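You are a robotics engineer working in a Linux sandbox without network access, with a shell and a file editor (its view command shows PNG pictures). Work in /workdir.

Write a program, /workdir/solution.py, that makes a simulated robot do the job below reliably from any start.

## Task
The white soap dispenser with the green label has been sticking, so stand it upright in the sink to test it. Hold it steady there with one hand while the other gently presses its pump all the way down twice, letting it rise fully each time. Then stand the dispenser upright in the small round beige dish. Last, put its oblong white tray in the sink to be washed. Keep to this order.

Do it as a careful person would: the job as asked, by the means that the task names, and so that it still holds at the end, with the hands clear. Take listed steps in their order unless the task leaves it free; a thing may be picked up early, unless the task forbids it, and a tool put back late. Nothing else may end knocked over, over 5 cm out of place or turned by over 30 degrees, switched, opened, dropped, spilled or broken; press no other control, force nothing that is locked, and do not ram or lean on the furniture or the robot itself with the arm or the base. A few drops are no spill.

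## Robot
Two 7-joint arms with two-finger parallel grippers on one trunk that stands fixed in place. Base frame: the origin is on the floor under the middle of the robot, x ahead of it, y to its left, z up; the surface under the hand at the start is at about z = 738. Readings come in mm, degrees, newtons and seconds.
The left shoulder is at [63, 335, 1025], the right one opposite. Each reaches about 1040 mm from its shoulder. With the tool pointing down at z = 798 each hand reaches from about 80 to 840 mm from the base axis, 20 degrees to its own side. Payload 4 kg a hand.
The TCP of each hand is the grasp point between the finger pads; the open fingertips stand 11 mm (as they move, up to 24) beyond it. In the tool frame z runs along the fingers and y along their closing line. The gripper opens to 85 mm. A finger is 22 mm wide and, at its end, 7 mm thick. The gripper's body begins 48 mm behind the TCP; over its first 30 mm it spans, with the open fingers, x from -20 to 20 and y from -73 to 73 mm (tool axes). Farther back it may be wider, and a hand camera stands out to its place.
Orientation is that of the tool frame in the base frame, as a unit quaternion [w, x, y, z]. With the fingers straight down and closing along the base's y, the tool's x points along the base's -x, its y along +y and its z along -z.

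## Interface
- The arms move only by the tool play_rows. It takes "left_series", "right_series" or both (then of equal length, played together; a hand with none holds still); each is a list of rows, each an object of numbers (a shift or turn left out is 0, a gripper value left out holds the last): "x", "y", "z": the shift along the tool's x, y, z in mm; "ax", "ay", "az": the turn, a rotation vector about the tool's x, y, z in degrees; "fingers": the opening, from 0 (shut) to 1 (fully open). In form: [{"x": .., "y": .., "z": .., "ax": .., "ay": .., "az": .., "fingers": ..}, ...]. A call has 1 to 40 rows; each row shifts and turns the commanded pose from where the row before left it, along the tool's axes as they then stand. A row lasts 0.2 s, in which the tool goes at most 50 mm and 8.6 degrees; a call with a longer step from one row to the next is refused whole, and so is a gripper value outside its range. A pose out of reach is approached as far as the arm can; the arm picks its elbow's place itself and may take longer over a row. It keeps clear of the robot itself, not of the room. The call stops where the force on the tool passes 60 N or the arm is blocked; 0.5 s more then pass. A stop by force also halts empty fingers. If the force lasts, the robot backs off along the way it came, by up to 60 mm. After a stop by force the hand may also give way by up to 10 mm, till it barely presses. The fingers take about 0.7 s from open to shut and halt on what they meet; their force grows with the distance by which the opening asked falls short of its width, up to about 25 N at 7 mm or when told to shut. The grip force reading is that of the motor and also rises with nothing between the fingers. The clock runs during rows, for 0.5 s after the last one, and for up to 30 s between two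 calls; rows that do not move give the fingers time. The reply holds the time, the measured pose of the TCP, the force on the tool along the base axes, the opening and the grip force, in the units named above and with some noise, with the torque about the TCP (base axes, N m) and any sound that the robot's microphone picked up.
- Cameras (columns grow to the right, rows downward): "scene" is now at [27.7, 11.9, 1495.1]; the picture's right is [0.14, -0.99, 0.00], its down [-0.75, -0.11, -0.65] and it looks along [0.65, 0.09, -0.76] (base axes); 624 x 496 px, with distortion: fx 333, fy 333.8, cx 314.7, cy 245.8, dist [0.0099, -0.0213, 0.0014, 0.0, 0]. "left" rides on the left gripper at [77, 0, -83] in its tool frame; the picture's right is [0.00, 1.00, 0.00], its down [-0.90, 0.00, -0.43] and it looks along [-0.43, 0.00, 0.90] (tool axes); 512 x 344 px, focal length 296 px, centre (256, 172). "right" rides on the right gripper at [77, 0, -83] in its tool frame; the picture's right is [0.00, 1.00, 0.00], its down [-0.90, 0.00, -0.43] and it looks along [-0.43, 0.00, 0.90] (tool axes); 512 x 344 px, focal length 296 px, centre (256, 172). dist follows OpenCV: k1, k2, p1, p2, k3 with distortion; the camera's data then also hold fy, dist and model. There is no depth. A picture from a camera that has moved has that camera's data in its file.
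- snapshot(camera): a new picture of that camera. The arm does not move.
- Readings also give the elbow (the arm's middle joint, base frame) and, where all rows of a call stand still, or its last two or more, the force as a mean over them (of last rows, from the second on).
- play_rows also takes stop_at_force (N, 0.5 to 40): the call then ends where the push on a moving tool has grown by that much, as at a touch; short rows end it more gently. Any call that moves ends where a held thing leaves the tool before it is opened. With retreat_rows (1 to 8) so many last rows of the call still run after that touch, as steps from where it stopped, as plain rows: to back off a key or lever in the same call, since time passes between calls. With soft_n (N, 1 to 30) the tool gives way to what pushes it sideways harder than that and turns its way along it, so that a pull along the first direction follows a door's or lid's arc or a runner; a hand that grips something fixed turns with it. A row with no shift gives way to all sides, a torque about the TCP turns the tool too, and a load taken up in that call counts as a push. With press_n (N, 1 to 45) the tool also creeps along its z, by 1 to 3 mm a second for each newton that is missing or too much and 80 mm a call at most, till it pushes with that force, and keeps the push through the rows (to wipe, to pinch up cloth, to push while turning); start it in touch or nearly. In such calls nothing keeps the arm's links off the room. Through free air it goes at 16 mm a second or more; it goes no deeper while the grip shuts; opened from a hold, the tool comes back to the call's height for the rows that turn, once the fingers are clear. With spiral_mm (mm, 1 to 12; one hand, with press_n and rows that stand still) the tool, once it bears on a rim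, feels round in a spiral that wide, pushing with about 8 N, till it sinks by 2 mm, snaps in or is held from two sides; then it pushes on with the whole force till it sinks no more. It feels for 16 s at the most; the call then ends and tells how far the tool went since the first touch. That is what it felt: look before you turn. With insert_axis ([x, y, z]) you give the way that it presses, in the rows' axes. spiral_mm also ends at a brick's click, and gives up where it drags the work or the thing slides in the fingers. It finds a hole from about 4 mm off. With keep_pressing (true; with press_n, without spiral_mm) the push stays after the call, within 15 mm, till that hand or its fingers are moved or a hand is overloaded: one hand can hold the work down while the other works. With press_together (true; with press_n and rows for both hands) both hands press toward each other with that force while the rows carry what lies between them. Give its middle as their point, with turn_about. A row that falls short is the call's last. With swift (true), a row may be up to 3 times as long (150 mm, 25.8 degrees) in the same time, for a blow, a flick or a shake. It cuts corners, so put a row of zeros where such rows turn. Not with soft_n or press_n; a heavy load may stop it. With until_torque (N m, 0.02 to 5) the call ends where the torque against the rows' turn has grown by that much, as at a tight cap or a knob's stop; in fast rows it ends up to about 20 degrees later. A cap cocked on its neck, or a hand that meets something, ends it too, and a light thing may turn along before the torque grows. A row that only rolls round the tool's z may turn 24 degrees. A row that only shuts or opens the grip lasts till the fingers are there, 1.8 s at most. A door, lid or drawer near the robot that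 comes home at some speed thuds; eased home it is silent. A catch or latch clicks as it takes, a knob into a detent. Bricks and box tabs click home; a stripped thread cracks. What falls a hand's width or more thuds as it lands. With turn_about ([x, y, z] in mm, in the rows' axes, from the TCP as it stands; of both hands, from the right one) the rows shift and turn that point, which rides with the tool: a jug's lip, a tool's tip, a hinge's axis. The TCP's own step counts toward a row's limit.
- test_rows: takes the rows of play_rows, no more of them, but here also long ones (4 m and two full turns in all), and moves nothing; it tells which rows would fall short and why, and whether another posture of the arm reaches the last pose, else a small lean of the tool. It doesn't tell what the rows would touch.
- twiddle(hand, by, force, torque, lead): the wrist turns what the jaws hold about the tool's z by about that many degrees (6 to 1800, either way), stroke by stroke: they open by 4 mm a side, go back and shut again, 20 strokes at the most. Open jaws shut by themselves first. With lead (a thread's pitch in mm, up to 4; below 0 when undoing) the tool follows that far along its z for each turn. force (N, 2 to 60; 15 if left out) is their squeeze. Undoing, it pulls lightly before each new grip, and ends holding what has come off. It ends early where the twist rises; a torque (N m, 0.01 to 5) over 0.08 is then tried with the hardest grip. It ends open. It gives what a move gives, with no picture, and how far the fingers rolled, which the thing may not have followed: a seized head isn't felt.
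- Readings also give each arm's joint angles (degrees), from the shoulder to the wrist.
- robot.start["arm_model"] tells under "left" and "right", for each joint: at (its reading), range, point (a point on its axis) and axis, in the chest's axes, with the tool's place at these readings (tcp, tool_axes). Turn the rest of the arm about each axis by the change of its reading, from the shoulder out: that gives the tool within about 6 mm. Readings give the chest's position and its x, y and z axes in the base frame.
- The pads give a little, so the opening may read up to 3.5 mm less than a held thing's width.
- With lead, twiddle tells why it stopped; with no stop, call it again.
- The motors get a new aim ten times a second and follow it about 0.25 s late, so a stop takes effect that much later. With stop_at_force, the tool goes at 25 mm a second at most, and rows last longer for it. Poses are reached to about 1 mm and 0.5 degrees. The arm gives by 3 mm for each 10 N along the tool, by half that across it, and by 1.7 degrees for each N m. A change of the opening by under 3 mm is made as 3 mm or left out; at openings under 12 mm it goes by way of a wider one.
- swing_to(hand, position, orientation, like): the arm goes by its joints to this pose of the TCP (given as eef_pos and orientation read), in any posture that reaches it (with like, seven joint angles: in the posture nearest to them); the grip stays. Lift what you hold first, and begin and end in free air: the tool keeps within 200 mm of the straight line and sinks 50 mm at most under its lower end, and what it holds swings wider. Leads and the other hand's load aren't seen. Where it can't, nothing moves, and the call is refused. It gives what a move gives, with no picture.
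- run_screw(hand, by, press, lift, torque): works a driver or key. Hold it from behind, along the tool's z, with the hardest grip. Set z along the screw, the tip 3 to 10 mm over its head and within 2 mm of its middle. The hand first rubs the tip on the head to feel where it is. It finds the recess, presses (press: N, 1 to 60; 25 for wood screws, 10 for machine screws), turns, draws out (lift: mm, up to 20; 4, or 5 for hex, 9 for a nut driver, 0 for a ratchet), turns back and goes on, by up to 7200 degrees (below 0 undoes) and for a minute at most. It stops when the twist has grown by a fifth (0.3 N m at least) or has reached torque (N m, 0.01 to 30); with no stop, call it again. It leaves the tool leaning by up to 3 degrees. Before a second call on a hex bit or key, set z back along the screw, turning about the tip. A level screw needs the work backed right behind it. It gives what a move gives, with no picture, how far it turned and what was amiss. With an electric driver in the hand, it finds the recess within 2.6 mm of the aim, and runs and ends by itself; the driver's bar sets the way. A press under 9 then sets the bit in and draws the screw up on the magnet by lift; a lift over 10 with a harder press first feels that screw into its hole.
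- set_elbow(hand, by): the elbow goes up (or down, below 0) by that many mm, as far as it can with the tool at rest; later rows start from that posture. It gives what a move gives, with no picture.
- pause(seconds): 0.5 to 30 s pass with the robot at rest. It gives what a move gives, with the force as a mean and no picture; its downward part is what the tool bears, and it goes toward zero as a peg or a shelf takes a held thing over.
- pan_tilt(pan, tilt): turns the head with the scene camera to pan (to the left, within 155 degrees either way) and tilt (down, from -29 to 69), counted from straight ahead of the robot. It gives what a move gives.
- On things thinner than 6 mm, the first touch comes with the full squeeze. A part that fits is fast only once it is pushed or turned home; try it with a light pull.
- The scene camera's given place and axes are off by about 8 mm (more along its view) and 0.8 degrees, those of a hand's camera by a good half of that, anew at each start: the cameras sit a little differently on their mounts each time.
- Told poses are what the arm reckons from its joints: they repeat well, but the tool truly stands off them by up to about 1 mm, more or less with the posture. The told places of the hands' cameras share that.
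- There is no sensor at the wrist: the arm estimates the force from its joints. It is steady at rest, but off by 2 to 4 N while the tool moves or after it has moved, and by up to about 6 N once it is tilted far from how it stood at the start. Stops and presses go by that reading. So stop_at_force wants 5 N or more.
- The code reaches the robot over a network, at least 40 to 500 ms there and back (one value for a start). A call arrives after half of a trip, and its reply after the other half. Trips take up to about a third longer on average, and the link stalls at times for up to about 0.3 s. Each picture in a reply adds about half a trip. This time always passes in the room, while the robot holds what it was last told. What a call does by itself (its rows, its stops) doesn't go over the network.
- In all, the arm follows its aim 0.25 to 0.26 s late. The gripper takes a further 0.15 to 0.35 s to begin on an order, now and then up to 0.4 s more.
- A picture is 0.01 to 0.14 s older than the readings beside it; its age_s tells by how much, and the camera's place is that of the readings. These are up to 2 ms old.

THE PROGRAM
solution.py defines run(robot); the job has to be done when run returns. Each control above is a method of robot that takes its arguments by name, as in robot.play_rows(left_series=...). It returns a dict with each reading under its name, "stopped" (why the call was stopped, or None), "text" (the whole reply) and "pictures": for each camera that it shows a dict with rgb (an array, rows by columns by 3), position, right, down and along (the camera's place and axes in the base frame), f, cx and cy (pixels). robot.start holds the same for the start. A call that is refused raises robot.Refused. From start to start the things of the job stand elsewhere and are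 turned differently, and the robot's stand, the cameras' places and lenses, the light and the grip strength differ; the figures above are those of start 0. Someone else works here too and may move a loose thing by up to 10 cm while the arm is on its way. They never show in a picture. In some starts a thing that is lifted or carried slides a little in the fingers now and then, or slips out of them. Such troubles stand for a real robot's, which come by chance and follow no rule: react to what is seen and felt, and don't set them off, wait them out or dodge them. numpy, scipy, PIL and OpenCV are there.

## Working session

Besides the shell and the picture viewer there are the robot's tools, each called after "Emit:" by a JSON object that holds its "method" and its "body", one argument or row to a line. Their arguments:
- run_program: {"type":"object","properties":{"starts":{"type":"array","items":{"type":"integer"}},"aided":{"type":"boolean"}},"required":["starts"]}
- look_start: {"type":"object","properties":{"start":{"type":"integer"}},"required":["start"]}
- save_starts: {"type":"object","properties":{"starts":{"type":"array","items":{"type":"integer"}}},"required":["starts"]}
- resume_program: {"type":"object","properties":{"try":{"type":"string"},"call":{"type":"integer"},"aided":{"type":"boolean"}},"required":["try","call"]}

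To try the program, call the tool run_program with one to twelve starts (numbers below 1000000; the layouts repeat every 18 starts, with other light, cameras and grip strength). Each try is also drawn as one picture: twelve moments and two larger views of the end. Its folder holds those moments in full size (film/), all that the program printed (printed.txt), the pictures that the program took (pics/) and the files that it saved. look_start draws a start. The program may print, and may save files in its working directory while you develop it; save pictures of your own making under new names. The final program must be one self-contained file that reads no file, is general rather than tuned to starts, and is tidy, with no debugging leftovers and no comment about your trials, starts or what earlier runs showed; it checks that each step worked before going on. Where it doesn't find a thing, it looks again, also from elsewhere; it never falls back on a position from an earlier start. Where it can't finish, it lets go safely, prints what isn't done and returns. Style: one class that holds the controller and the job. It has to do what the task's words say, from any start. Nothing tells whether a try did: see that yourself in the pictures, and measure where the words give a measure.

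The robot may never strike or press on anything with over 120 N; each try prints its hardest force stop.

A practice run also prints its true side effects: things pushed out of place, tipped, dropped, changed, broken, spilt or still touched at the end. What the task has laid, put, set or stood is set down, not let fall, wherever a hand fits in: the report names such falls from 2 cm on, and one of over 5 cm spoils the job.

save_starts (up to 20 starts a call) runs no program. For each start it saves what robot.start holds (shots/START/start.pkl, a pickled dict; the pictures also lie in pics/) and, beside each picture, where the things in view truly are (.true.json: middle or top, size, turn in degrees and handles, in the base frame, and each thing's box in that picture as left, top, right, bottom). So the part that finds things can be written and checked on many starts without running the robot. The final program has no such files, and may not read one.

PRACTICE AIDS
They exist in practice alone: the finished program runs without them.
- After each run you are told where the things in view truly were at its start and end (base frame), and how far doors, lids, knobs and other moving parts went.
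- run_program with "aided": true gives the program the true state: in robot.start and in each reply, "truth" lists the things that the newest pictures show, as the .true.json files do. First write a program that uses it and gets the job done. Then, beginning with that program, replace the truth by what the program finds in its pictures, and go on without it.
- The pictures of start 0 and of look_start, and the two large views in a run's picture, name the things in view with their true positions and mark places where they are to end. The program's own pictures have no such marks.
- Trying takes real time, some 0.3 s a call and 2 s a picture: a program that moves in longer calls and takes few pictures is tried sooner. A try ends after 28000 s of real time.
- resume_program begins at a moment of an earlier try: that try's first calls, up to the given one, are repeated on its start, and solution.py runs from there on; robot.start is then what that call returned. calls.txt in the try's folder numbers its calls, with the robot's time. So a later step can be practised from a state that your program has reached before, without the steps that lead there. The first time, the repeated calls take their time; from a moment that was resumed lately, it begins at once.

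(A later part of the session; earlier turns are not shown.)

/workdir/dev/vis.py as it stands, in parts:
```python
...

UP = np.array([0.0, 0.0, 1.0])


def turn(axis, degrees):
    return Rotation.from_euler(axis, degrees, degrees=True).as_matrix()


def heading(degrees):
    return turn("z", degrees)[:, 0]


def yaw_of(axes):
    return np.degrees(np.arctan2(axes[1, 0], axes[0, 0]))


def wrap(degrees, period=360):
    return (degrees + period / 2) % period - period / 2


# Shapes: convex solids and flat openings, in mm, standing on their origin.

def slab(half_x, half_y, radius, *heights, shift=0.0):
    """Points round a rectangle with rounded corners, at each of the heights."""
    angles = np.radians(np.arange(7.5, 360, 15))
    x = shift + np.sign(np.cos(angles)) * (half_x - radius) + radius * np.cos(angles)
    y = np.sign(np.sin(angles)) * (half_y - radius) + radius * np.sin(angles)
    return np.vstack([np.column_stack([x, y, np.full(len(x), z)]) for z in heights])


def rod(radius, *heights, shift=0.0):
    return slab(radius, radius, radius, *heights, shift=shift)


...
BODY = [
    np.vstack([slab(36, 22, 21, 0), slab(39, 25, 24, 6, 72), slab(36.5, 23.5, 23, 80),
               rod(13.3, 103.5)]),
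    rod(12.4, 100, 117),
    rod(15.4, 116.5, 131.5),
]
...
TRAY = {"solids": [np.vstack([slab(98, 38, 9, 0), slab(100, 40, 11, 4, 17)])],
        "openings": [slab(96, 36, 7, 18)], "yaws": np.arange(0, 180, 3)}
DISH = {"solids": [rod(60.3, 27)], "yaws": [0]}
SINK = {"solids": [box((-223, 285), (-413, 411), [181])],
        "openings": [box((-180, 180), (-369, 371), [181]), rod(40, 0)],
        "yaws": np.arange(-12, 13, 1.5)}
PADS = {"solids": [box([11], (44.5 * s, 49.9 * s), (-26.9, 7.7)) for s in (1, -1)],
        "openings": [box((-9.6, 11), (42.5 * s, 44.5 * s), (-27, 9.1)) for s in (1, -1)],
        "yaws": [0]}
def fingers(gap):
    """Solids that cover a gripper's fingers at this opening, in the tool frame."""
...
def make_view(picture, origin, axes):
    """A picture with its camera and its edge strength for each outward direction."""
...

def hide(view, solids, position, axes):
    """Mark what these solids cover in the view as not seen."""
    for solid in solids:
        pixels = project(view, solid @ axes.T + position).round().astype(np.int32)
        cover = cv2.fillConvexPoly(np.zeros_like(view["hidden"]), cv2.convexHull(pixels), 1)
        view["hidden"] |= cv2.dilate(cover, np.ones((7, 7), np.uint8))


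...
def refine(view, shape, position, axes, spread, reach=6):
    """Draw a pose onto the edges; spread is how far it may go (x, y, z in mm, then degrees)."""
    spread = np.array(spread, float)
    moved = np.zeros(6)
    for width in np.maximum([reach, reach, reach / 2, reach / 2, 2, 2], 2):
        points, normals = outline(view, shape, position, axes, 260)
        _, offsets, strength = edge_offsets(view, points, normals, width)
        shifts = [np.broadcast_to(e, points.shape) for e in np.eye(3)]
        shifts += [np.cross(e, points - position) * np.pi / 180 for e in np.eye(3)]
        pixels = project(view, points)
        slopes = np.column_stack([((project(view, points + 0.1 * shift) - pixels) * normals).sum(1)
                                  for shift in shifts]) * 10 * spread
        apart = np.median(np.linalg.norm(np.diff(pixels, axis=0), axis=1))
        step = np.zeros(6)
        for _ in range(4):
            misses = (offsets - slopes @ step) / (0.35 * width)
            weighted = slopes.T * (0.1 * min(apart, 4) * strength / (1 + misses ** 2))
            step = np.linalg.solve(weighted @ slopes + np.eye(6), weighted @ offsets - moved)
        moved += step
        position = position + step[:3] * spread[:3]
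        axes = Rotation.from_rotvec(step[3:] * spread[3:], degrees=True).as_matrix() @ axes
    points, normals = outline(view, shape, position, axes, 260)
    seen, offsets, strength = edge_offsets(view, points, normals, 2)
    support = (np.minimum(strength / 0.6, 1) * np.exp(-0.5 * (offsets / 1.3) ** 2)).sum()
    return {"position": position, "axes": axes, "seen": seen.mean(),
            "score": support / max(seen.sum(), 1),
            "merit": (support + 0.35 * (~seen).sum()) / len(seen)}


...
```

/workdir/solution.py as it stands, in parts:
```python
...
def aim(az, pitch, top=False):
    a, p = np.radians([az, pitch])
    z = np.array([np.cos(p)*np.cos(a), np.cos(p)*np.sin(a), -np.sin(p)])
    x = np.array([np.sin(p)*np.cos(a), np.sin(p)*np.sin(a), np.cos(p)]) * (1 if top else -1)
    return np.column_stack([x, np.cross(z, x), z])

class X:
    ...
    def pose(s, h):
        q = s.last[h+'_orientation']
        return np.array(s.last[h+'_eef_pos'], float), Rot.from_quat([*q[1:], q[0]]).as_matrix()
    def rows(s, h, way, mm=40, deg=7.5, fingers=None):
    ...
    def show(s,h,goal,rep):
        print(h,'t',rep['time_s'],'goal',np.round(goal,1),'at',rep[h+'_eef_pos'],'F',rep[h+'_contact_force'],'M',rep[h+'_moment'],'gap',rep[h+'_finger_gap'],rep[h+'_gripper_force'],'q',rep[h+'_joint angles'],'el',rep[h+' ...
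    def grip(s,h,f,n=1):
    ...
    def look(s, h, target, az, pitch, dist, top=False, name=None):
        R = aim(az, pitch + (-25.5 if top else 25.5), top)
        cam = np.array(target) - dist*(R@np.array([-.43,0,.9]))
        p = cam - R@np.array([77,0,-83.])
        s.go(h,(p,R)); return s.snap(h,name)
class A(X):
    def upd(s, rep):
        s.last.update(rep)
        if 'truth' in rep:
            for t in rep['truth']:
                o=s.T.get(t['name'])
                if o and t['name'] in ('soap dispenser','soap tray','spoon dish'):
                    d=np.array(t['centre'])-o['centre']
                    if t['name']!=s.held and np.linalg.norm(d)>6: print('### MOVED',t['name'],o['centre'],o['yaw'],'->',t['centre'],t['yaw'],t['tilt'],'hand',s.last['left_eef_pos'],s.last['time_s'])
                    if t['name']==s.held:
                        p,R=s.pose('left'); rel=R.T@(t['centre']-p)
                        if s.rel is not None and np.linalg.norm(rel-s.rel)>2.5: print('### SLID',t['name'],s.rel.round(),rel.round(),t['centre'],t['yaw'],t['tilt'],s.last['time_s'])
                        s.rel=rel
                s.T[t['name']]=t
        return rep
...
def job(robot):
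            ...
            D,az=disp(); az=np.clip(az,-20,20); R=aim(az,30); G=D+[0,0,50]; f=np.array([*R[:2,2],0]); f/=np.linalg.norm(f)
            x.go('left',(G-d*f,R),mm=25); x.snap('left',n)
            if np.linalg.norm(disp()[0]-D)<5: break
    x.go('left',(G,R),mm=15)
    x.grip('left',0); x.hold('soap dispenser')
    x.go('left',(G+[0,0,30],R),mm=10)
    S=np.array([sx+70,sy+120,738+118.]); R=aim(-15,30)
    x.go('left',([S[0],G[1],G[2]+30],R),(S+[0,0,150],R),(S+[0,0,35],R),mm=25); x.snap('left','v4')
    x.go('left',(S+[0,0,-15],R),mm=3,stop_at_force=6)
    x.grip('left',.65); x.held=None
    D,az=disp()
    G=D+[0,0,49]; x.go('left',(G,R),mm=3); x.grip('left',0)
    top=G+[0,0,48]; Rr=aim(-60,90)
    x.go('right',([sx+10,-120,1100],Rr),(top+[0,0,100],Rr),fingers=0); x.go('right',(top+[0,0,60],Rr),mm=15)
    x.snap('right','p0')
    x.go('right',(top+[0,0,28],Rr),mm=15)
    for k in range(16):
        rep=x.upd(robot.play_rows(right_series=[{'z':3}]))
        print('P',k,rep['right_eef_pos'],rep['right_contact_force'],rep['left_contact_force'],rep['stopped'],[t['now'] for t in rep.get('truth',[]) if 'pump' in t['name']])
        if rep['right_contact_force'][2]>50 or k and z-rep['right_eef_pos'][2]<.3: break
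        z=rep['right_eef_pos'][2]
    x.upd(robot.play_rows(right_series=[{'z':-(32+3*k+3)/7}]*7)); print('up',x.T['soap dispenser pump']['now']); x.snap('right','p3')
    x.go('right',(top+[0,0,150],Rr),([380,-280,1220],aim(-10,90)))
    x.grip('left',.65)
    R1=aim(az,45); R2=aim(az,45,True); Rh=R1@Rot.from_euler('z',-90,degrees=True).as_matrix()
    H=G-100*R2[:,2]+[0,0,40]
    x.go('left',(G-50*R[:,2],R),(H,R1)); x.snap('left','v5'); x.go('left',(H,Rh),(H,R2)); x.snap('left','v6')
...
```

```bash
cd /workdir; python3 - <<'E'
s=open('dev/vis.py').read()
i=s.index('BODY = '); j=s.index('TRAY = ')
s=s[:i]+'''BODY = [np.vstack([slab(36.8, 22.2, 21.2, 0), slab(39.8, 25.2, 24.2, 6, 69.7),
                   slab(38.1, 24.2, 23.2, 77.1), slab(34.9, 22.2, 21.2, 81.8), rod(13.8, 104.1)]),
        rod(13.1, 100, 117.5), rod(15.7, 117.1, 131.3)]
PUMP = {"solids": [np.vstack([slab(11.3, 10.6, 6, 153.9, 164),
                              slab(3, 4.9, 2, 153.9, 164, shift=35.5)])]}
DISPENSER = {"solids": BODY + PUMP["solids"] + [rod(4.3, 131, 154)], "yaws": np.arange(0, 360, 20)}
'''+s[j:]
s=s.replace('rod(60.3, 27)','rod(62.5, 26.5)')
s='''"""Test the soap dispenser in the sink, stand it in the dish and put its tray in the sink.

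Things are found by matching their outlines to the edges in a picture. Lengths are in mm, angles
in degrees; a pose is a position and a matrix whose columns are its axes, in the base frame.
"""

'''+s
s=s.replace('''UP = np.array([0.0, 0.0, 1.0])
''','''UP = np.array([0.0, 0.0, 1.0])

SINK_FLOOR, COUNTER, DECK, DISH_FLOOR = 738.0, 915.0, 919.0, 921.0
CARRY_HEIGHT = 1095.0

COLLAR_HEIGHT, COLLAR_PITCH = 118.0, 30.0
PUMP_TOP, PUMP_STROKE = 165.0, 13.0
COLLAR_STATIONS = ((110, 100), (60, 55), (39, 22))  # back and up from the collar, far to near
TRAY_WALL, TRAY_FLOOR = 38.0, 4.0

FULL_OPENING, SHUT_TIP, WRIST = 85.0, 23.0, 310.0
LEFT_SHOULDER, WRIST_REACH = np.array([63.0, 335.0, 1025.0]), 700.0
CAMERA_PLACE = np.array([77.0, 0.0, -83.0])
CAMERA_AXES = np.array([[0, 1, 0], [-0.9024, 0, -0.431], [-0.431, 0, 0.9024]]).T
''')
s=s.replace('''# Shapes: convex''','''def aim(azimuth, pitch):
    """Tool axes with the fingers toward an azimuth and pitched down, the camera beneath them."""
    return turn("z", azimuth) @ turn("y", 90 + pitch)


def pinch(azimuth, tilt, lean):
    """Tool axes that close along an azimuth, with the wrist tilted back and leant to the left."""
    return turn("z", azimuth) @ turn("y", -tilt) @ aim(-90, 90 - lean)


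def apart(a, b):
    return np.linalg.norm((a - b)[:2])


# Shapes: convex''')
s=s.replace("apart = np.median","spacing = np.median").replace("min(apart, 4)","min(spacing, 4)")
open('dev/vis.py','w').write(s)
E
cat > dev/job.py <<'E'


class Job:
    """The controller and the job. A step that goes wrong raises RuntimeError and is tried anew."""

    def __init__(self, robot):
        self.robot = robot
        self.readings = dict(robot.start)
        self.mounts = {}
        self.sink = self.dish = self.dispenser = self.tray_spot = None
        self.held = None
        self.strokes = 0

    def run(self):
        steps = [("find the sink and the dish", self.survey),
                 ("stand the dispenser in the sink", self.stand_in_sink),
                 ("press the pump twice", self.test_pump),
                 ("stand the dispenser in the dish", self.stand_in_dish),
                 ("put the tray in the sink", self.put_tray_in_sink)]
        for index, (name, step) in enumerate(steps):
            if not self.attempt(name, step):
                self.let_go_safely()
                print("Not done: " + "; ".join(name for name, _ in steps[index:]) + ".")
                return
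        print("The job is done.")

    def attempt(self, name, step, tries=5):
        for _ in range(tries):
            try:
                step()
                return True
            except (RuntimeError, self.robot.Refused) as trouble:
                print(f"Trouble with the step '{name}': {trouble}")
        return False

    # Moving

    def pose(self, hand):
        w, x, y, z = self.readings[hand + "_orientation"]
        return (np.array(self.readings[hand + "_eef_pos"], float),
                Rotation.from_quat([x, y, z, w]).as_matrix())

    def gap(self, hand):
        return self.readings[hand + "_finger_gap"]

    def in_sink_frame(self, x, y, height):
        return (self.sink["position"] + turn("z", self.facing) @ [x, y, 0]) * [1, 1, 0] + height * UP

    @property
    def facing(self):
        return yaw_of(self.sink["axes"])

    def play(self, hand, rows, **options):
        """Play the rows. True if they ended at a touch that was asked for."""
        for first in range(0, len(rows), 40):
            reply = self.robot.play_rows(**{hand + "_series": rows[first:first + 40]}, **options)
            self.readings.update(reply)
            if self.held and self.gap("left") < 2:
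                lost, self.held = self.held, None
                raise RuntimeError(f"the {lost} slipped out of the fingers")
            if reply["stopped"]:
                if "stop_at_force" in options:
                    return True
                raise RuntimeError(reply["stopped"])
        return False

    def move(self, hand, *poses, pace=35, opening=None, feel=False):
        """Go straight through the poses, by pace mm a row. With feel, stop at a touch: True."""
        position, axes = self.pose(hand)
        rows = []
        for goal, goal_axes in poses:
            twist = Rotation.from_matrix(axes.T @ goal_axes).as_rotvec(degrees=True)
            count = int(1 + max(np.linalg.norm(goal - position) / pace, np.linalg.norm(twist) / 7.5))
            for _ in range(count):
                values = [*axes.T @ (goal - position) / count, *twist / count]
                rows.append(dict(zip(("x", "y", "z", "ax", "ay", "az"), map(float, values))))
                axes = axes @ Rotation.from_rotvec(twist / count, degrees=True).as_matrix()
            position = goal
        if opening is not None:
            rows[0]["fingers"] = opening / FULL_OPENING
        if self.play(hand, rows, **({"stop_at_force": 6} if feel else {})):
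            return True
        if np.linalg.norm(self.pose(hand)[0] - position) > 10:
            raise RuntimeError(f"the {hand} hand fell short of its goal")
        return False

    def shift(self, hand, by, **options):
        position, axes = self.pose(hand)
        return self.move(hand, (position + by, axes), **options)

    def travel(self, goal, axes, **options):
        """Take the left hand up over the things, across and down to a pose."""
        position, now = self.pose("left")
        over = [max(CARRY_HEIGHT - end[2], 0) * UP + end for end in (position, goal)]
        self.move("left", (over[0], now), (over[1], axes), (goal, axes), **options)

    def set_fingers(self, hand, opening):
        self.play(hand, [{"fingers": opening / FULL_OPENING}])

    def lower_to(self, height):
        """Lower the left hand till its load bears on something. True if that is at this height."""
        for _ in range(3):
            before = self.pose("left")[0][2]
            self.shift("left", (height - 10 - before) * UP, pace=3, feel=True)
            reached = self.pose("left")[0][2]
            if reached < height + 3 or before - reached < 2:
                break
        return abs(reached - height) < 5

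    def park_right(self):
        position, axes = self.pose("right")
        self.move("right", (position + max(1050 - position[2], 0) * UP, axes),
                  (np.array([380.0, -280.0, 1220.0]), aim(-10, 90)))

    def let_go_safely(self):
        """Set down in the sink whatever is still held, and take the hands clear."""
        for action in (self.park_right, self.unload, self.withdraw):
            try:
                action()
            except (RuntimeError, self.robot.Refused) as trouble:
                print(f"Trouble while letting go: {trouble}")

    def unload(self):
        if self.held == "dispenser":
            self.stand_in_sink()
        elif self.held == "tray":
            self.put_tray_in_sink()

    # Seeing

    def view(self, camera, picture=None):
        """A view from a camera; a hand's is set right by its mount and has its fingers hidden."""
        picture = picture or self.robot.snapshot(camera=camera)["pictures"][camera]
        origin = np.array(picture["position"], float)
        axes = np.column_stack([picture[name] for name in ("right", "down", "along")])
        if camera == "scene":
            return make_view(picture, origin, axes)
        tool_axes = axes @ CAMERA_AXES.T
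        tool = origin - tool_axes @ CAMERA_PLACE
        place, mount = self.mounts[camera]
        view = make_view(picture, tool + tool_axes @ place, tool_axes @ mount)
        hide(view, fingers(self.gap(camera)), tool, tool_axes)
        return view

    def see(self, view, shape, near, span, seen=0.45, **options):
        """The shape's pose in the view, or None where too little of its outline is there."""
        fit = search(view, shape, near, span, **options)
        return fit if fit["score"] > 0.62 and fit["seen"] > seen else None

    def measure_mount(self, hand):
        """Find how a hand's camera truly sits from where it sees the open finger pads."""
        picture = self.robot.snapshot(camera=hand)["pictures"][hand]
        pads = self.see(make_view(picture, CAMERA_PLACE, CAMERA_AXES), PADS, np.zeros(3),
                        (12, 12, 12), spread=(4, 4, 4, 0.5, 0.5, 0.5))
        back = pads["axes"].T if pads else np.eye(3)
        self.mounts[hand] = (back @ (CAMERA_PLACE - (pads["position"] if pads else 0)),
                             back @ CAMERA_AXES)

    def survey(self):
        for hand in ("left", "right"):
            self.measure_mount(hand)
        for gaze in (None, (10, 50), (35, 50), (-10, 50)):
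            if gaze:
                self.readings.update(self.robot.pan_tilt(pan=gaze[0], tilt=gaze[1]))
            view = self.view("scene")
            self.sink = self.sink or self.see(view, SINK, np.array([550, -100, SINK_FLOOR]),
                                              (160, 260, 0), spread=(20, 20, 5, 0.7, 0.7, 3))
            if self.sink:
                self.dish = self.see(view, DISH, self.in_sink_frame(-60, 680, COUNTER),
                                     (280, 280, 0), seen=0.7, spread=(20, 20, 2, 0, 0, 0))
            if self.dish:
                self.park_right()
                return
        raise RuntimeError("the dish was not seen" if self.sink else "the sink was not seen")

    # The dispenser

    def find_dispenser(self):
        """Look over the deck, the sink and the counter for the standing dispenser."""
        deck = (self.in_sink_frame(235, 190, DECK + 3), (60, 260, 0))
        basin = (self.in_sink_frame(0, 120, SINK_FLOOR), (140, 220, 0))
        counter = (self.dish["position"] + 3 * UP, (170, 170, 0))
        azimuth = self.azimuth_to_dish()
        by_dish = self.dish["position"] - 150 * heading(azimuth) + 230 * UP
        looks = [(deck, self.in_sink_frame(30, 180, 1130), aim(self.facing, 45)),
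                 (basin, self.in_sink_frame(0, 200, 1060), aim(self.facing, 80)),
                 (counter, by_dish, aim(azimuth, 55)),
                 (deck, self.in_sink_frame(30, 270, 1150), aim(self.facing - 10, 45)),
                 (basin, self.in_sink_frame(0, 110, 1060), aim(self.facing, 75))]
        if self.dispenser:
            looks.sort(key=lambda look: np.linalg.norm(look[0][0] - self.dispenser["position"]))
        for place, position, axes in looks:
            self.travel(position, axes)
            fit = self.see(self.view("left"), DISPENSER, *place, seen=0.6)
            if fit:
                self.dispenser = fit
                return
        raise RuntimeError("the dispenser was not seen standing anywhere")

    def see_dispenser(self, span):
        view = self.view("left")
        fit = self.see(view, DISPENSER, self.dispenser["position"], (span, span, 3))
        if fit:
            self.dispenser = fit
        return fit and view

    def collar_pose(self):
        """The grip on the collar: from a side that suits the arm, with the nozzle not in the way."""
        foot = self.dispenser["position"]
        if foot[2] < COUNTER - 50:
            azimuth = self.facing - 15
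        elif apart(foot, self.dish["position"]) < 170:
            azimuth = self.azimuth_to_dish()
        else:
            azimuth = self.facing
        off_nozzle = wrap(azimuth - yaw_of(self.dispenser["axes"]))
        azimuth += np.clip(off_nozzle, -125, 125) - off_nozzle
        return foot + COLLAR_HEIGHT * UP, aim(azimuth, COLLAR_PITCH)

    def station(self, index, collar, axes):
        back, up = COLLAR_STATIONS[index]
        return collar - back * np.cross(axes[:, 1], UP) + up * UP, axes

    def take_dispenser(self, first=0):
        """Close in on the collar, looking again at each station from the first on, and grip it."""
        if self.held:
            return
        if first == 0:
            self.withdraw()
            self.find_dispenser()
        index = first
        for _ in range(10):
            collar, axes = self.collar_pose()
            self.move("left", self.station(index, collar, axes), pace=20, opening=58)
            if not self.see_dispenser(25) and not self.see_dispenser(110):
                raise RuntimeError("the dispenser is no longer where it was seen")
            if apart(self.dispenser["position"], collar) > 10:
                self.move("left", *(self.station(k, collar, axes) for k in range(index, -1, -1)))
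                index = 0
            elif index < len(COLLAR_STATIONS) - 1:
                index += 1
            else:
                break
        else:
            raise RuntimeError("the dispenser does not stay in one place")
        self.move("left", (self.collar_pose()[0], axes), pace=10)
        self.set_fingers("left", 0)
        if not 27 < self.gap("left") < 34:
            raise RuntimeError("the fingers did not close on the dispenser's collar")
        self.held = "dispenser"

    def withdraw(self):
        """Open the empty left hand and back it out along its fingers."""
        position, axes = self.pose("left")
        if self.held or position[2] > 1120:
            return
        on_collar = axes[2, 2] > -0.7
        self.set_fingers("left", 58 if on_collar else 22)
        if on_collar:
            self.move("left", *(self.station(k, position, axes) for k in (2, 1, 0)), pace=15)
        else:
            self.shift("left", -80 * axes[:, 2], pace=15)

    def hanging_foot(self, view):
        """Where the held dispenser's foot is, from the TCP; it may have slid in the fingers."""
        position, axes = self.pose("left")
        yaw = yaw_of(axes[:, 1:]) + self.twist
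        fit = self.see(view, DISPENSER, position - (COLLAR_HEIGHT + 9) * UP, (3, 3, 15), seen=0.2,
                       yaws=[yaw], spread=(3, 3, 6, 1.5, 1.5, 6))
        if fit:
            hide(view, DISPENSER["solids"], fit["position"], fit["axes"])
            return fit["position"] - position
        hide(view, DISPENSER["solids"], position - COLLAR_HEIGHT * UP, turn("z", yaw))
        return -(COLLAR_HEIGHT + 2) * UP

    def lift_dispenser(self):
        position, axes = self.pose("left")
        self.twist = yaw_of(self.dispenser["axes"]) - yaw_of(axes[:, 1:])
        self.shift("left", 50 * UP, pace=10)

    def release_dispenser(self, level):
        """Let the dispenser stand, and bring the open fingers back to the collar's height."""
        self.held = None
        self.set_fingers("left", 58)
        position, axes = self.pose("left")
        foot = position * [1, 1, 0] + level * UP
        self.dispenser = {"position": foot, "axes": turn("z", yaw_of(axes[:, 1:]) + self.twist)}
        return foot + COLLAR_HEIGHT * UP, axes

    def stand_in_sink(self):
        if not self.held:
            self.take_dispenser()
            if self.tray_spot is None:
                self.tray_spot = self.dispenser["position"]
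            self.lift_dispenser()
        spot = self.in_sink_frame(85, 100, SINK_FLOOR + COLLAR_HEIGHT)
        self.travel(spot + 45 * UP, aim(self.facing - 15, COLLAR_PITCH), pace=22)
        if not self.lower_to(SINK_FLOOR - self.hanging_foot(self.view("left"))[2]):
            raise RuntimeError("the dispenser did not come down on the sink's floor")
        collar, axes = self.release_dispenser(SINK_FLOOR)
        self.move("left", (collar, axes), self.station(2, collar, axes), pace=10)
        if not self.see_dispenser(25):
            raise RuntimeError("the dispenser is not standing where it was set down")

    def test_pump(self):
        if not self.held:
            beside = np.linalg.norm(self.pose("left")[0] - self.collar_pose()[0]) < 55
            self.take_dispenser(first=2 if beside else 0)
        collar = self.pose("left")[0]
        over = (collar + (PUMP_TOP - COLLAR_HEIGHT + SHUT_TIP + 35) * UP, aim(-60, 90))
        try:
            self.move("right", (self.in_sink_frame(10, 20, 1100), over[1]),
                      (over[0] + 40 * UP, over[1]), opening=0)
            self.move("right", over, pace=15)
            head = self.see(self.view("right"), PUMP, collar - COLLAR_HEIGHT * UP, (9, 9, 0),
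                            yaws=yaw_of(self.dispenser["axes"]) + np.arange(-12, 13, 6),
                            spread=(5, 5, 0.3, 0, 0, 8))
            if not head:
                raise RuntimeError("the pump's head was not seen")
            while self.strokes < 2:
                self.press_pump(head["position"][2] + PUMP_TOP + SHUT_TIP)
                self.move("right", over, pace=8)
                self.await_rise(head)
                self.strokes += 1
        finally:
            self.park_right()

    def press_pump(self, top):
        """Push the pump down in small steps, from the TCP height top, till it sinks no more."""
        self.shift("right", (top + 3 - self.pose("right")[0][2]) * UP, pace=8)
        heights = [self.pose("right")[0][2]]
        free = self.readings["right_contact_force"][2]
        while len(heights) < 45 and self.readings["right_contact_force"][2] - free < 52:
            deep = top - heights[-1] > PUMP_STROKE - 3.5
            if deep and heights[-3] - heights[-1] < 0.55:
                return
            self.play("right", [{"z": 2.0}] * (1 if top - heights[-1] > PUMP_STROKE - 6 else 2))
            heights.append(self.pose("right")[0][2])
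            if top - heights[-1] > PUMP_STROKE + 6:
                break
        raise RuntimeError("the pump did not come to its lower stop")

    def await_rise(self, head):
        for _ in range(10):
            self.readings.update(self.robot.pause(seconds=1))
            now = self.see(self.view("right"), PUMP, head["position"] - 6 * UP, (0, 0, 9),
                           yaws=[yaw_of(head["axes"])], spread=(0.2, 0.2, 8, 0, 0, 3))
            if now and now["position"][2] > head["position"][2] - 1.5:
                return
        raise RuntimeError("the pump was not seen to rise fully")

    # The dish

    def azimuth_to_dish(self):
        """Toward the dish from where the left wrist has room before the chest."""
        x, y = self.dish["position"][:2] - [330, 100]
        return np.degrees(np.arctan2(y, x))

    def see_dish(self, span, seen):
        """Look for the dish past the held dispenser. Gives its foot from the TCP, or None."""
        view = self.view("left")
        foot = self.hanging_foot(view)
        near = self.dish["position"] * [1, 1, 0] + COUNTER * UP
        fit = self.see(view, DISH, near, (span, span, 0), seen, spread=(10, 10, 1, 0, 0, 0))
        if fit:
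            self.dish = fit
            return foot
        return None

    def sight_dish(self):
        """Turn the held dispenser aside so that the camera sees the dish, from further off too."""
        for distance, aside, rise in ((250, -30, 0), (340, -30, 30), (340, 30, 30), (250, 30, 0)):
            azimuth = self.azimuth_to_dish()
            camera = self.dish["position"] - distance * heading(azimuth)
            position = (camera + 110 * heading(azimuth + aside)) * [1, 1, 0]
            self.travel(position + (CARRY_HEIGHT + rise) * UP, aim(azimuth + aside, COLLAR_PITCH),
                        pace=22)
            foot = self.see_dish(130, seen=0.4)
            if foot is not None:
                return foot
        raise RuntimeError("the dish was not seen")

    def stand_in_dish(self):
        self.take_dispenser()
        if self.pose("left")[0][2] < self.dispenser["position"][2] + COLLAR_HEIGHT + 10:
            self.lift_dispenser()
        foot = self.sight_dish()
        azimuth = self.azimuth_to_dish()
        axes = aim(azimuth, COLLAR_PITCH)
        sighted = self.dish["position"]
        hover = (COUNTER + 28 + 14 - foot[2]) * UP
        beside = sighted * [1, 1, 0] + turn("z", azimuth) @ [-50, -55, 0]
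        self.move("left", (beside + hover, axes), pace=15)
        foot = self.see_dish(9, seen=0.15)
        if foot is None or apart(self.dish["position"], sighted) > 9:
            raise RuntimeError("the dish has moved")
        middle = (self.dish["position"] - foot) * [1, 1, 0]
        self.move("left", (middle + hover, axes), pace=12)
        landed = self.lower_to(DISH_FLOOR - foot[2])
        if not landed or self.see_dish(3, seen=0.05) is None:
            raise RuntimeError("the dish is not under the dispenser")
        collar, axes = self.release_dispenser(DISH_FLOOR)
        self.move("left", (collar, axes), *(self.station(k, collar, axes) for k in (2, 1)), pace=10)
        self.move("left", (self.station(0, collar, axes)[0], aim(azimuth, 50)), pace=15)
        view = self.see_dispenser(25)
        if not view:
            raise RuntimeError("the dispenser is not standing where it was set down")
        hide(view, DISPENSER["solids"], self.dispenser["position"], self.dispenser["axes"])
        dish = self.see(view, DISH, self.dish["position"], (15, 15, 0), spread=(10, 10, 1, 0, 0, 0))
        if not dish or apart(dish["position"], self.dispenser["position"]) > 15:
            raise RuntimeError("the dispenser is not in the middle of the dish")

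    # The tray

    def find_tray(self):
        """Look over the deck, from where the dispenser stood, for the tray."""
        position, axes = self.pose("left")
        if axes[1, 0] < 0.3:
            over_sink = self.in_sink_frame(-40, 260, 1080)
            self.move("left", *((over_sink, aim(self.facing + a, 85)) for a in (80, 170, 260)))
        for along, lean in ((0, -15), (0, 10), (70, -25)):
            position = self.tray_spot + turn("z", self.facing) @ [-145, along, 0]
            self.move("left", (position * [1, 1, 0] + 1080 * UP, pinch(self.facing, 30, lean)),
                      opening=22)
            tray = self.see(self.view("left"), TRAY, self.tray_spot * [1, 1, 0] + DECK * UP,
                            (70, 220, 0), yaws=self.facing + np.arange(60, 121, 3))
            if tray:
                return tray
        raise RuntimeError("the tray was not seen")

    def wall_pose(self, tray):
        """The pinch on the middle of the tray's front wall, as upright as the arm can reach it."""
        azimuth = self.facing + wrap(yaw_of(tray["axes"]) - 90 - self.facing, 180)
        tip = (tray["position"] - TRAY_WALL * heading(azimuth)) * [1, 1, 0]
        tip += (DECK + TRAY_FLOOR + 2) * UP
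        for tilt in range(12, 33, 2):
            axes = pinch(azimuth, tilt, 5)
            wrist = tip - (SHUT_TIP + WRIST) * axes[:, 2] + 40 * UP
            if np.linalg.norm(wrist - LEFT_SHOULDER) < WRIST_REACH:
                break
        return tip - SHUT_TIP * axes[:, 2], axes

    def take_tray(self):
        tray = self.find_tray()
        for _ in range(4):
            for distance in (90, 30):
                position, axes = self.wall_pose(tray)
                self.move("left", (position - distance * axes[:, 2], axes), pace=20, opening=18)
                was, view = tray, self.view("left")
                yaws = yaw_of(tray["axes"]) + np.arange(-6, 7, 3)
                tray = self.see(view, TRAY, was["position"], (12, 12, 0), yaws=yaws)
                if not tray:
                    raise RuntimeError("the tray is no longer where it was seen")
                if apart(tray["position"], was["position"]) > 6:
                    break
            else:
                break
        position, axes = self.wall_pose(tray)
        self.move("left", (position, axes), pace=3, feel=True)
        if self.pose("left")[0][2] > position[2] + 5:
            raise RuntimeError("the fingers met something above the tray's wall")
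        self.set_fingers("left", 0)
        if not 2 < self.gap("left") < 8:
            raise RuntimeError("the fingers did not close on the tray's wall")
        self.held = "tray"
        self.shift("left", 40 * UP, pace=10)

    def put_tray_in_sink(self):
        if not self.held:
            self.withdraw()
            self.take_tray()
        spot = self.in_sink_frame(-30, 170, SINK_FLOOR + TRAY_FLOOR + 2 + SHUT_TIP)
        axes = pinch(self.facing, 0, 5)
        over = spot * [1, 1, 0] + max(self.pose("left")[0][2], DECK + 65) * UP
        self.move("left", (over, axes), (spot + 35 * UP, axes), pace=20)
        if not self.lower_to(spot[2] + 3) and self.pose("left")[0][2] > spot[2] + 16:
            raise RuntimeError("the tray did not come down on the sink's floor")
        self.held = None
        self.set_fingers("left", 25)
        self.move("left", (spot + 30 * UP, axes), pace=10)
        self.move("left", (spot + 280 * UP, pinch(self.facing, 5, -15)))
        lying = spot * [1, 1, 0] + TRAY_WALL * heading(self.facing) + SINK_FLOOR * UP
        if not self.see(self.view("left"), TRAY, lying, (40, 40, 0)):
            raise RuntimeError("the tray was not seen in the sink")


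def run(robot):
    Job(robot).run()
E
cat > dev/dbg.py <<'E'


import pickle as _pk
_NAMES = {id(DISPENSER): 'disp', id(TRAY): 'tray', id(DISH): 'dish', id(SINK): 'sink', id(PADS): 'pads', id(PUMP): 'pump'}
_TRUE = {'disp': 'soap dispenser', 'tray': 'soap tray', 'dish': 'spoon dish', 'pump': 'soap dispenser'}
class Spy:
    def __init__(s, r): s.r = r; s.Refused = r.Refused; s.start = r.start; s.n = 0; s.f = open('log.txt', 'w'); s.T = {}; s.last = dict(r.start); s.pics = []
    def log(s, *a): print(*a, file=s.f, flush=True)
    def __getattr__(s, name):
        def call(**k):
            rep = getattr(s.r, name)(**k); s.n += 1; s.last.update(rep)
            for t in rep.get('truth', []): s.T[t['name']] = t
            if name == 'snapshot':
                c = k['camera']; p = dict(rep['pictures'][c]); p['rgb'] = cv2.imencode('.png', p['rgb'])[1]
                _pk.dump(dict(pic=p, cam=c, truth=dict(s.T), read={a: b for a, b in s.last.items() if a.startswith(('left_', 'right_'))}), open('s%03d.pkl' % s.n, 'wb')); s.shot = s.n
                s.log(s.n, 'snap', c)
            else:
                h = 'right' if 'right_series' in k else 'left'
                s.log(s.n, name[:4], h[0], len(k.get(h + '_series', [])), rep['time_s'], rep[h + '_eef_pos'], 'F', rep[h + '_contact_force'], 'gap', rep[h + '_finger_gap'], 'q', np.round(rep[h + '_joint angles']).astype(int).tolist(), (rep['stopped'] or '')[14:70], 'HEARD ' + rep['text'].split('heard')[1][:30] if 'heard' in rep['text'] else '')
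            return rep
        return call
_search = search
def search(view, shape, near, span, **k):
    f = _search(view, shape, near, span, **k); n = _NAMES.get(id(shape), '?'); t = _spy.T.get(_TRUE.get(n)); e = ''
    if t: e = 'ERR %s yaw %.0f tilt %s' % ((f['position'] - [*t['centre'][:2], t['foot_top_z'][0]]).round(1).tolist(), wrap(yaw_of(f['axes']) - t['yaw'] - (90 if n == 'tray' else 180), 180 if n == 'tray' else 360), t.get('tilt'))
    _spy.log('   SEE', n, _spy.shot, f['position'].round(1).tolist(), 'yaw %.0f score %.2f seen %.2f' % (yaw_of(f['axes']), f['score'], f['seen']), e)
    _spy.pics.append((_spy.shot, n, f, view['origin'], view['axes'], np.packbits(view['hidden'])))
    return f
def run(robot):
    global _spy
    _spy = Spy(robot)
    import builtins
    def say(*a): _spy.log('#####', *a); builtins.print(_spy.n, *a)
    globals()['print'] = say
    try: Job(_spy).run()
    finally: _pk.dump(_spy.pics, open('fits.pkl', 'wb'))
E
cat dev/vis.py dev/job.py dev/dbg.py > solution.py; python3 -c "
import solution as s, numpy as np,sys; sys.path.insert(0,'dev'); import lib0
print(np.abs(s.aim(20,30)-lib0.aim(20,30)).max())"
```

```text
2.220446049250313e-16
```

Emit:
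{"method": "run_program", "body": {
  "starts": [0,7],
  "aided": true
}}

```text
start 0: the program crashed; ended at 0 s after 1 calls; force stops 0; side effects: none; picture: runs/008_start0/film.png
truly, at the start (base frame, mm): soap dispenser middle [750.0, 75.0, 991.0], turned -90.0 degrees; kitchen sink top [512.0, -160.0, 738.0], turned 0.0 degrees; soap dispenser pump middle [750.0, 85.0, 1081.0], slid to -0.0 (shut 0.0, open 13.0); spoon dish middle [421.0, 497.0, 929.0], turned -145.0 degrees; soap tray middle [750.0, 30.0, 928.0], turned 0.0 degrees; faucet spout middle [683.0, -289.0, 1228.0], turned to 60.0 degrees (shut 0.0, open 60.0)
truly, at the end (base frame, mm): soap dispenser middle [750.0, 75.0, 991.0], turned -90.0 degrees; kitchen sink top [512.0, -160.0, 738.0], turned 0.0 degrees; soap dispenser pump middle [750.0, 85.0, 1081.0], slid to -0.0 (shut 0.0, open 13.0); spoon dish middle [421.0, 497.0, 929.0], turned -145.0 degrees; soap tray middle [750.0, 30.0, 928.0], turned 0.0 degrees; faucet spout middle [683.0, -289.0, 1228.0], turned to 60.0 degrees (shut 0.0, open 60.0)
truly, parts that move: soap dispenser pump slides from 0 (shut) to 13 (open) mm: -0 at the start, -0 to -0 on the way, -0 at the end; faucet spout turns from 0 (shut) to 60 (open) degrees: 60 at the start, 60 to 60 on the way, 60 at the end
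Traceback (most recent call last):
  File "solution.py", line 777, in run
    try: Job(_spy).run()
         ~~~~~~~~~~~~~^^
  File "solution.py", line 275, in run
    if not self.attempt(name, step):
           ~~~~~~~~~~~~^^^^^^^^^^^^
  File "solution.py", line 284, in attempt
    step()
    ~~~~^^
  File "solution.py", line 415, in survey
    self.measure_mount(hand)
    ~~~~~~~~~~~~~~~~~~^^^^^^
  File "solution.py", line 406, in measure_mount
    picture = self.robot.snapshot(camera=hand)["pictures"][hand]
              ~~~~~~~~~~~~~~~~~~~^^^^^^^^^^^^^
  File "solution.py", line 758, in call
    s.log(s.n, 'snap', c)
    ~~~~~^^^^^^^^^^^^^^^^
  File "solution.py", line 750, in log
    def log(s, *a): print(*a, file=s.f, flush=True)
                    ~~~~~^^^^^^^^^^^^^^^^^^^^^^^^^^
TypeError: run.<locals>.say() got an unexpected keyword argument 'file'

start 7: the program crashed; ended at 1 s after 1 calls; force stops 0; side effects: none; picture: runs/008_start7/film.png
truly, at the start (base frame, mm): soap dispenser middle [735.0, -32.0, 991.0], turned 90.0 degrees; kitchen sink top [512.0, -160.0, 738.0], turned 0.0 degrees; soap dispenser pump middle [735.0, -42.0, 1081.0], slid to -0.0 (shut 0.0, open 13.0); spoon dish middle [422.0, 324.0, 929.0], turned -77.0 degrees; soap tray middle [735.0, 13.0, 928.0], turned -180.0 degrees; faucet spout middle [683.0, -289.0, 1228.0], turned to 60.0 degrees (shut 0.0, open 60.0)
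truly, at the end (base frame, mm): soap dispenser middle [735.0, -32.0, 991.0], turned 90.0 degrees; kitchen sink top [512.0, -160.0, 738.0], turned 0.0 degrees; soap dispenser pump middle [735.0, -42.0, 1081.0], slid to -0.0 (shut 0.0, open 13.0); spoon dish middle [422.0, 324.0, 929.0], turned -77.0 degrees; soap tray middle [735.0, 13.0, 928.0], turned -180.0 degrees; faucet spout middle [683.0, -289.0, 1228.0], turned to 60.0 degrees (shut 0.0, open 60.0)
truly, parts that move: soap dispenser pump slides from 0 (shut) to 13 (open) mm: -0 at the start, -0 to -0 on the way, -0 at the end; faucet spout turns from 0 (shut) to 60 (open) degrees: 60 at the start, 60 to 60 on the way, 60 at the end
Traceback (most recent call last):
  File "solution.py", line 777, in run
    try: Job(_spy).run()
         ~~~~~~~~~~~~~^^
  File "solution.py", line 275, in run
    if not self.attempt(name, step):
           ~~~~~~~~~~~~^^^^^^^^^^^^
  File "solution.py", line 284, in attempt
    step()
    ~~~~^^
  File "solution.py", line 415, in survey
    self.measure_mount(hand)
    ~~~~~~~~~~~~~~~~~~^^^^^^
  File "solution.py", line 406, in measure_mount
    picture = self.robot.snapshot(camera=hand)["pictures"][hand]
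              ~~~~~~~~~~~~~~~~~~~^^^^^^^^^^^^^
  File "solution.py", line 758, in call
    s.log(s.n, 'snap', c)
    ~~~~~^^^^^^^^^^^^^^^^
  File "solution.py", line 750, in log
    def log(s, *a): print(*a, file=s.f, flush=True)
                    ~~~~~^^^^^^^^^^^^^^^^^^^^^^^^^^
TypeError: run.<locals>.say() got an unexpected keyword argument 'file'
```

```bash
cd /workdir; sed -i "s/def log(s, \*a): print(\*a, file=s.f, flush=True)/def log(s, *a): s.f.write(' '.join(map(str, a)) + '\\\\n'); s.f.flush()/" dev/dbg.py; grep -n "def log" dev/dbg.py; cat dev/vis.py dev/job.py dev/dbg.py > solution.py
```

```text
8:    def log(s, *a): s.f.write(' '.join(map(str, a)) + '\n'); s.f.flush()
```

Emit:
{"method": "run_program", "body": {
  "starts": [0,7],
  "aided": true
}}

```text
start 0: the program ran to its end; ended at 76 s after 40 calls; force stops 0; side effects: sink soap is still touched; sink soap pump is still touched; picture: runs/009_start0/film.png
truly, at the start (base frame, mm): soap dispenser middle [750.0, 75.0, 991.0], turned -90.0 degrees; kitchen sink top [512.0, -160.0, 738.0], turned 0.0 degrees; soap dispenser pump middle [750.0, 85.0, 1081.0], slid to -0.0 (shut 0.0, open 13.0); spoon dish middle [421.0, 497.0, 929.0], turned -145.0 degrees; soap tray middle [750.0, 30.0, 928.0], turned 0.0 degrees; faucet spout middle [683.0, -289.0, 1228.0], turned to 60.0 degrees (shut 0.0, open 60.0)
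truly, at the end (base frame, mm): soap dispenser middle [574.0, -39.0, 808.0], turned -105.0 degrees; kitchen sink top [512.0, -160.0, 738.0], turned 0.0 degrees; soap dispenser pump middle [618.0, -42.0, 887.0], slid to -0.0 (shut 0.0, open 13.0); spoon dish middle [421.0, 497.0, 929.0], turned -145.0 degrees; soap tray middle [750.0, 31.0, 928.0], turned 0.0 degrees; faucet lever middle [740.0, -283.0, 998.0], turned to 0.0 degrees (shut 0.0, open 45.0); faucet spout middle [683.0, -289.0, 1228.0], turned to 60.0 degrees (shut 0.0, open 60.0); left tip-out tray middle [247.0, 88.0, 747.0], turned to -0.0 degrees (shut 0.0, open 40.0)
truly, parts that move: soap dispenser pump slides from 0 (shut) to 13 (open) mm: -0 at the start, -0 to -0 on the way, -0 at the end; faucet spout turns from 0 (shut) to 60 (open) degrees: 60 at the start, 60 to 60 on the way, 60 at the end; faucet lever turns from 0 (shut) to 45 (open) degrees: 0 at the start, 0 to 0 on the way, 0 at the end; sink window left crank turns from 0 (shut) to 720 (open) degrees: 0 at the start, 0 to 0 on the way, 0 at the end; left tip-out tray turns from 0 (shut) to 40 (open) degrees: -0 at the start, -0 to -0 on the way, -0 at the end
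19 Trouble with the step 'stand the dispenser in the sink': the dispenser did not come down on the sink's floor
23 Trouble with the step 'stand the dispenser in the sink': the dispenser did not come down on the sink's floor
27 Trouble with the step 'stand the dispenser in the sink': the dispenser did not come down on the sink's floor
31 Trouble with the step 'stand the dispenser in the sink': the dispenser did not come down on the sink's floor
35 Trouble with the step 'stand the dispenser in the sink': the dispenser did not come down on the sink's floor
40 Trouble while letting go: the dispenser did not come down on the sink's floor
40 Not done: stand the dispenser in the sink; press the pump twice; stand the dispenser in the dish; put the tray in the sink.

start 7: the program ran to its end; ended at 229 s after 144 calls; force stops 0; side effects: none; picture: runs/009_start7/film.png
truly, at the start (base frame, mm): soap dispenser middle [735.0, -32.0, 991.0], turned 90.0 degrees; kitchen sink top [512.0, -160.0, 738.0], turned 0.0 degrees; soap dispenser pump middle [735.0, -42.0, 1081.0], slid to -0.0 (shut 0.0, open 13.0); spoon dish middle [422.0, 324.0, 929.0], turned -77.0 degrees; soap tray middle [735.0, 13.0, 928.0], turned -180.0 degrees; faucet spout middle [683.0, -289.0, 1228.0], turned to 60.0 degrees (shut 0.0, open 60.0)
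truly, at the end (base frame, mm): soap dispenser middle [610.0, -66.0, 807.0], turned 75.0 degrees; kitchen sink top [512.0, -160.0, 738.0], turned 0.0 degrees; soap dispenser pump middle [607.0, -76.0, 896.0], slid to -0.0 (shut 0.0, open 13.0); spoon dish middle [422.0, 324.0, 929.0], turned -77.0 degrees; soap tray middle [735.0, 13.0, 928.0], turned -180.0 degrees; faucet spout middle [683.0, -289.0, 1228.0], turned to 60.0 degrees (shut 0.0, open 60.0); left tip-out tray middle [247.0, 88.0, 747.0], turned to -0.0 degrees (shut 0.0, open 40.0); sink stopper middle [750.0, 205.0, 933.0], turned 0.0 degrees; faucet lever middle [740.0, -283.0, 998.0], turned to 0.0 degrees (shut 0.0, open 45.0)
truly, parts that move: soap dispenser pump slides from 0 (shut) to 13 (open) mm: -0 at the start, -0 to 13 on the way, -0 at the end; faucet spout turns from 0 (shut) to 60 (open) degrees: 60 at the start, 60 to 60 on the way, 60 at the end; faucet lever turns from 0 (shut) to 45 (open) degrees: 0 at the start, 0 to 0 on the way, 0 at the end; left tip-out tray turns from 0 (shut) to 40 (open) degrees: -0 at the start, -0 to -0 on the way, -0 at the end
47 Trouble with the step 'press the pump twice': the right hand fell short of its goal
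69 Trouble with the step 'press the pump twice': the right hand fell short of its goal
91 Trouble with the step 'press the pump twice': the right hand fell short of its goal
113 Trouble with the step 'press the pump twice': the right hand fell short of its goal
135 Trouble with the step 'press the pump twice': the right hand fell short of its goal
144 Not done: press the pump twice; stand the dispenser in the dish; put the tray in the sink.
```

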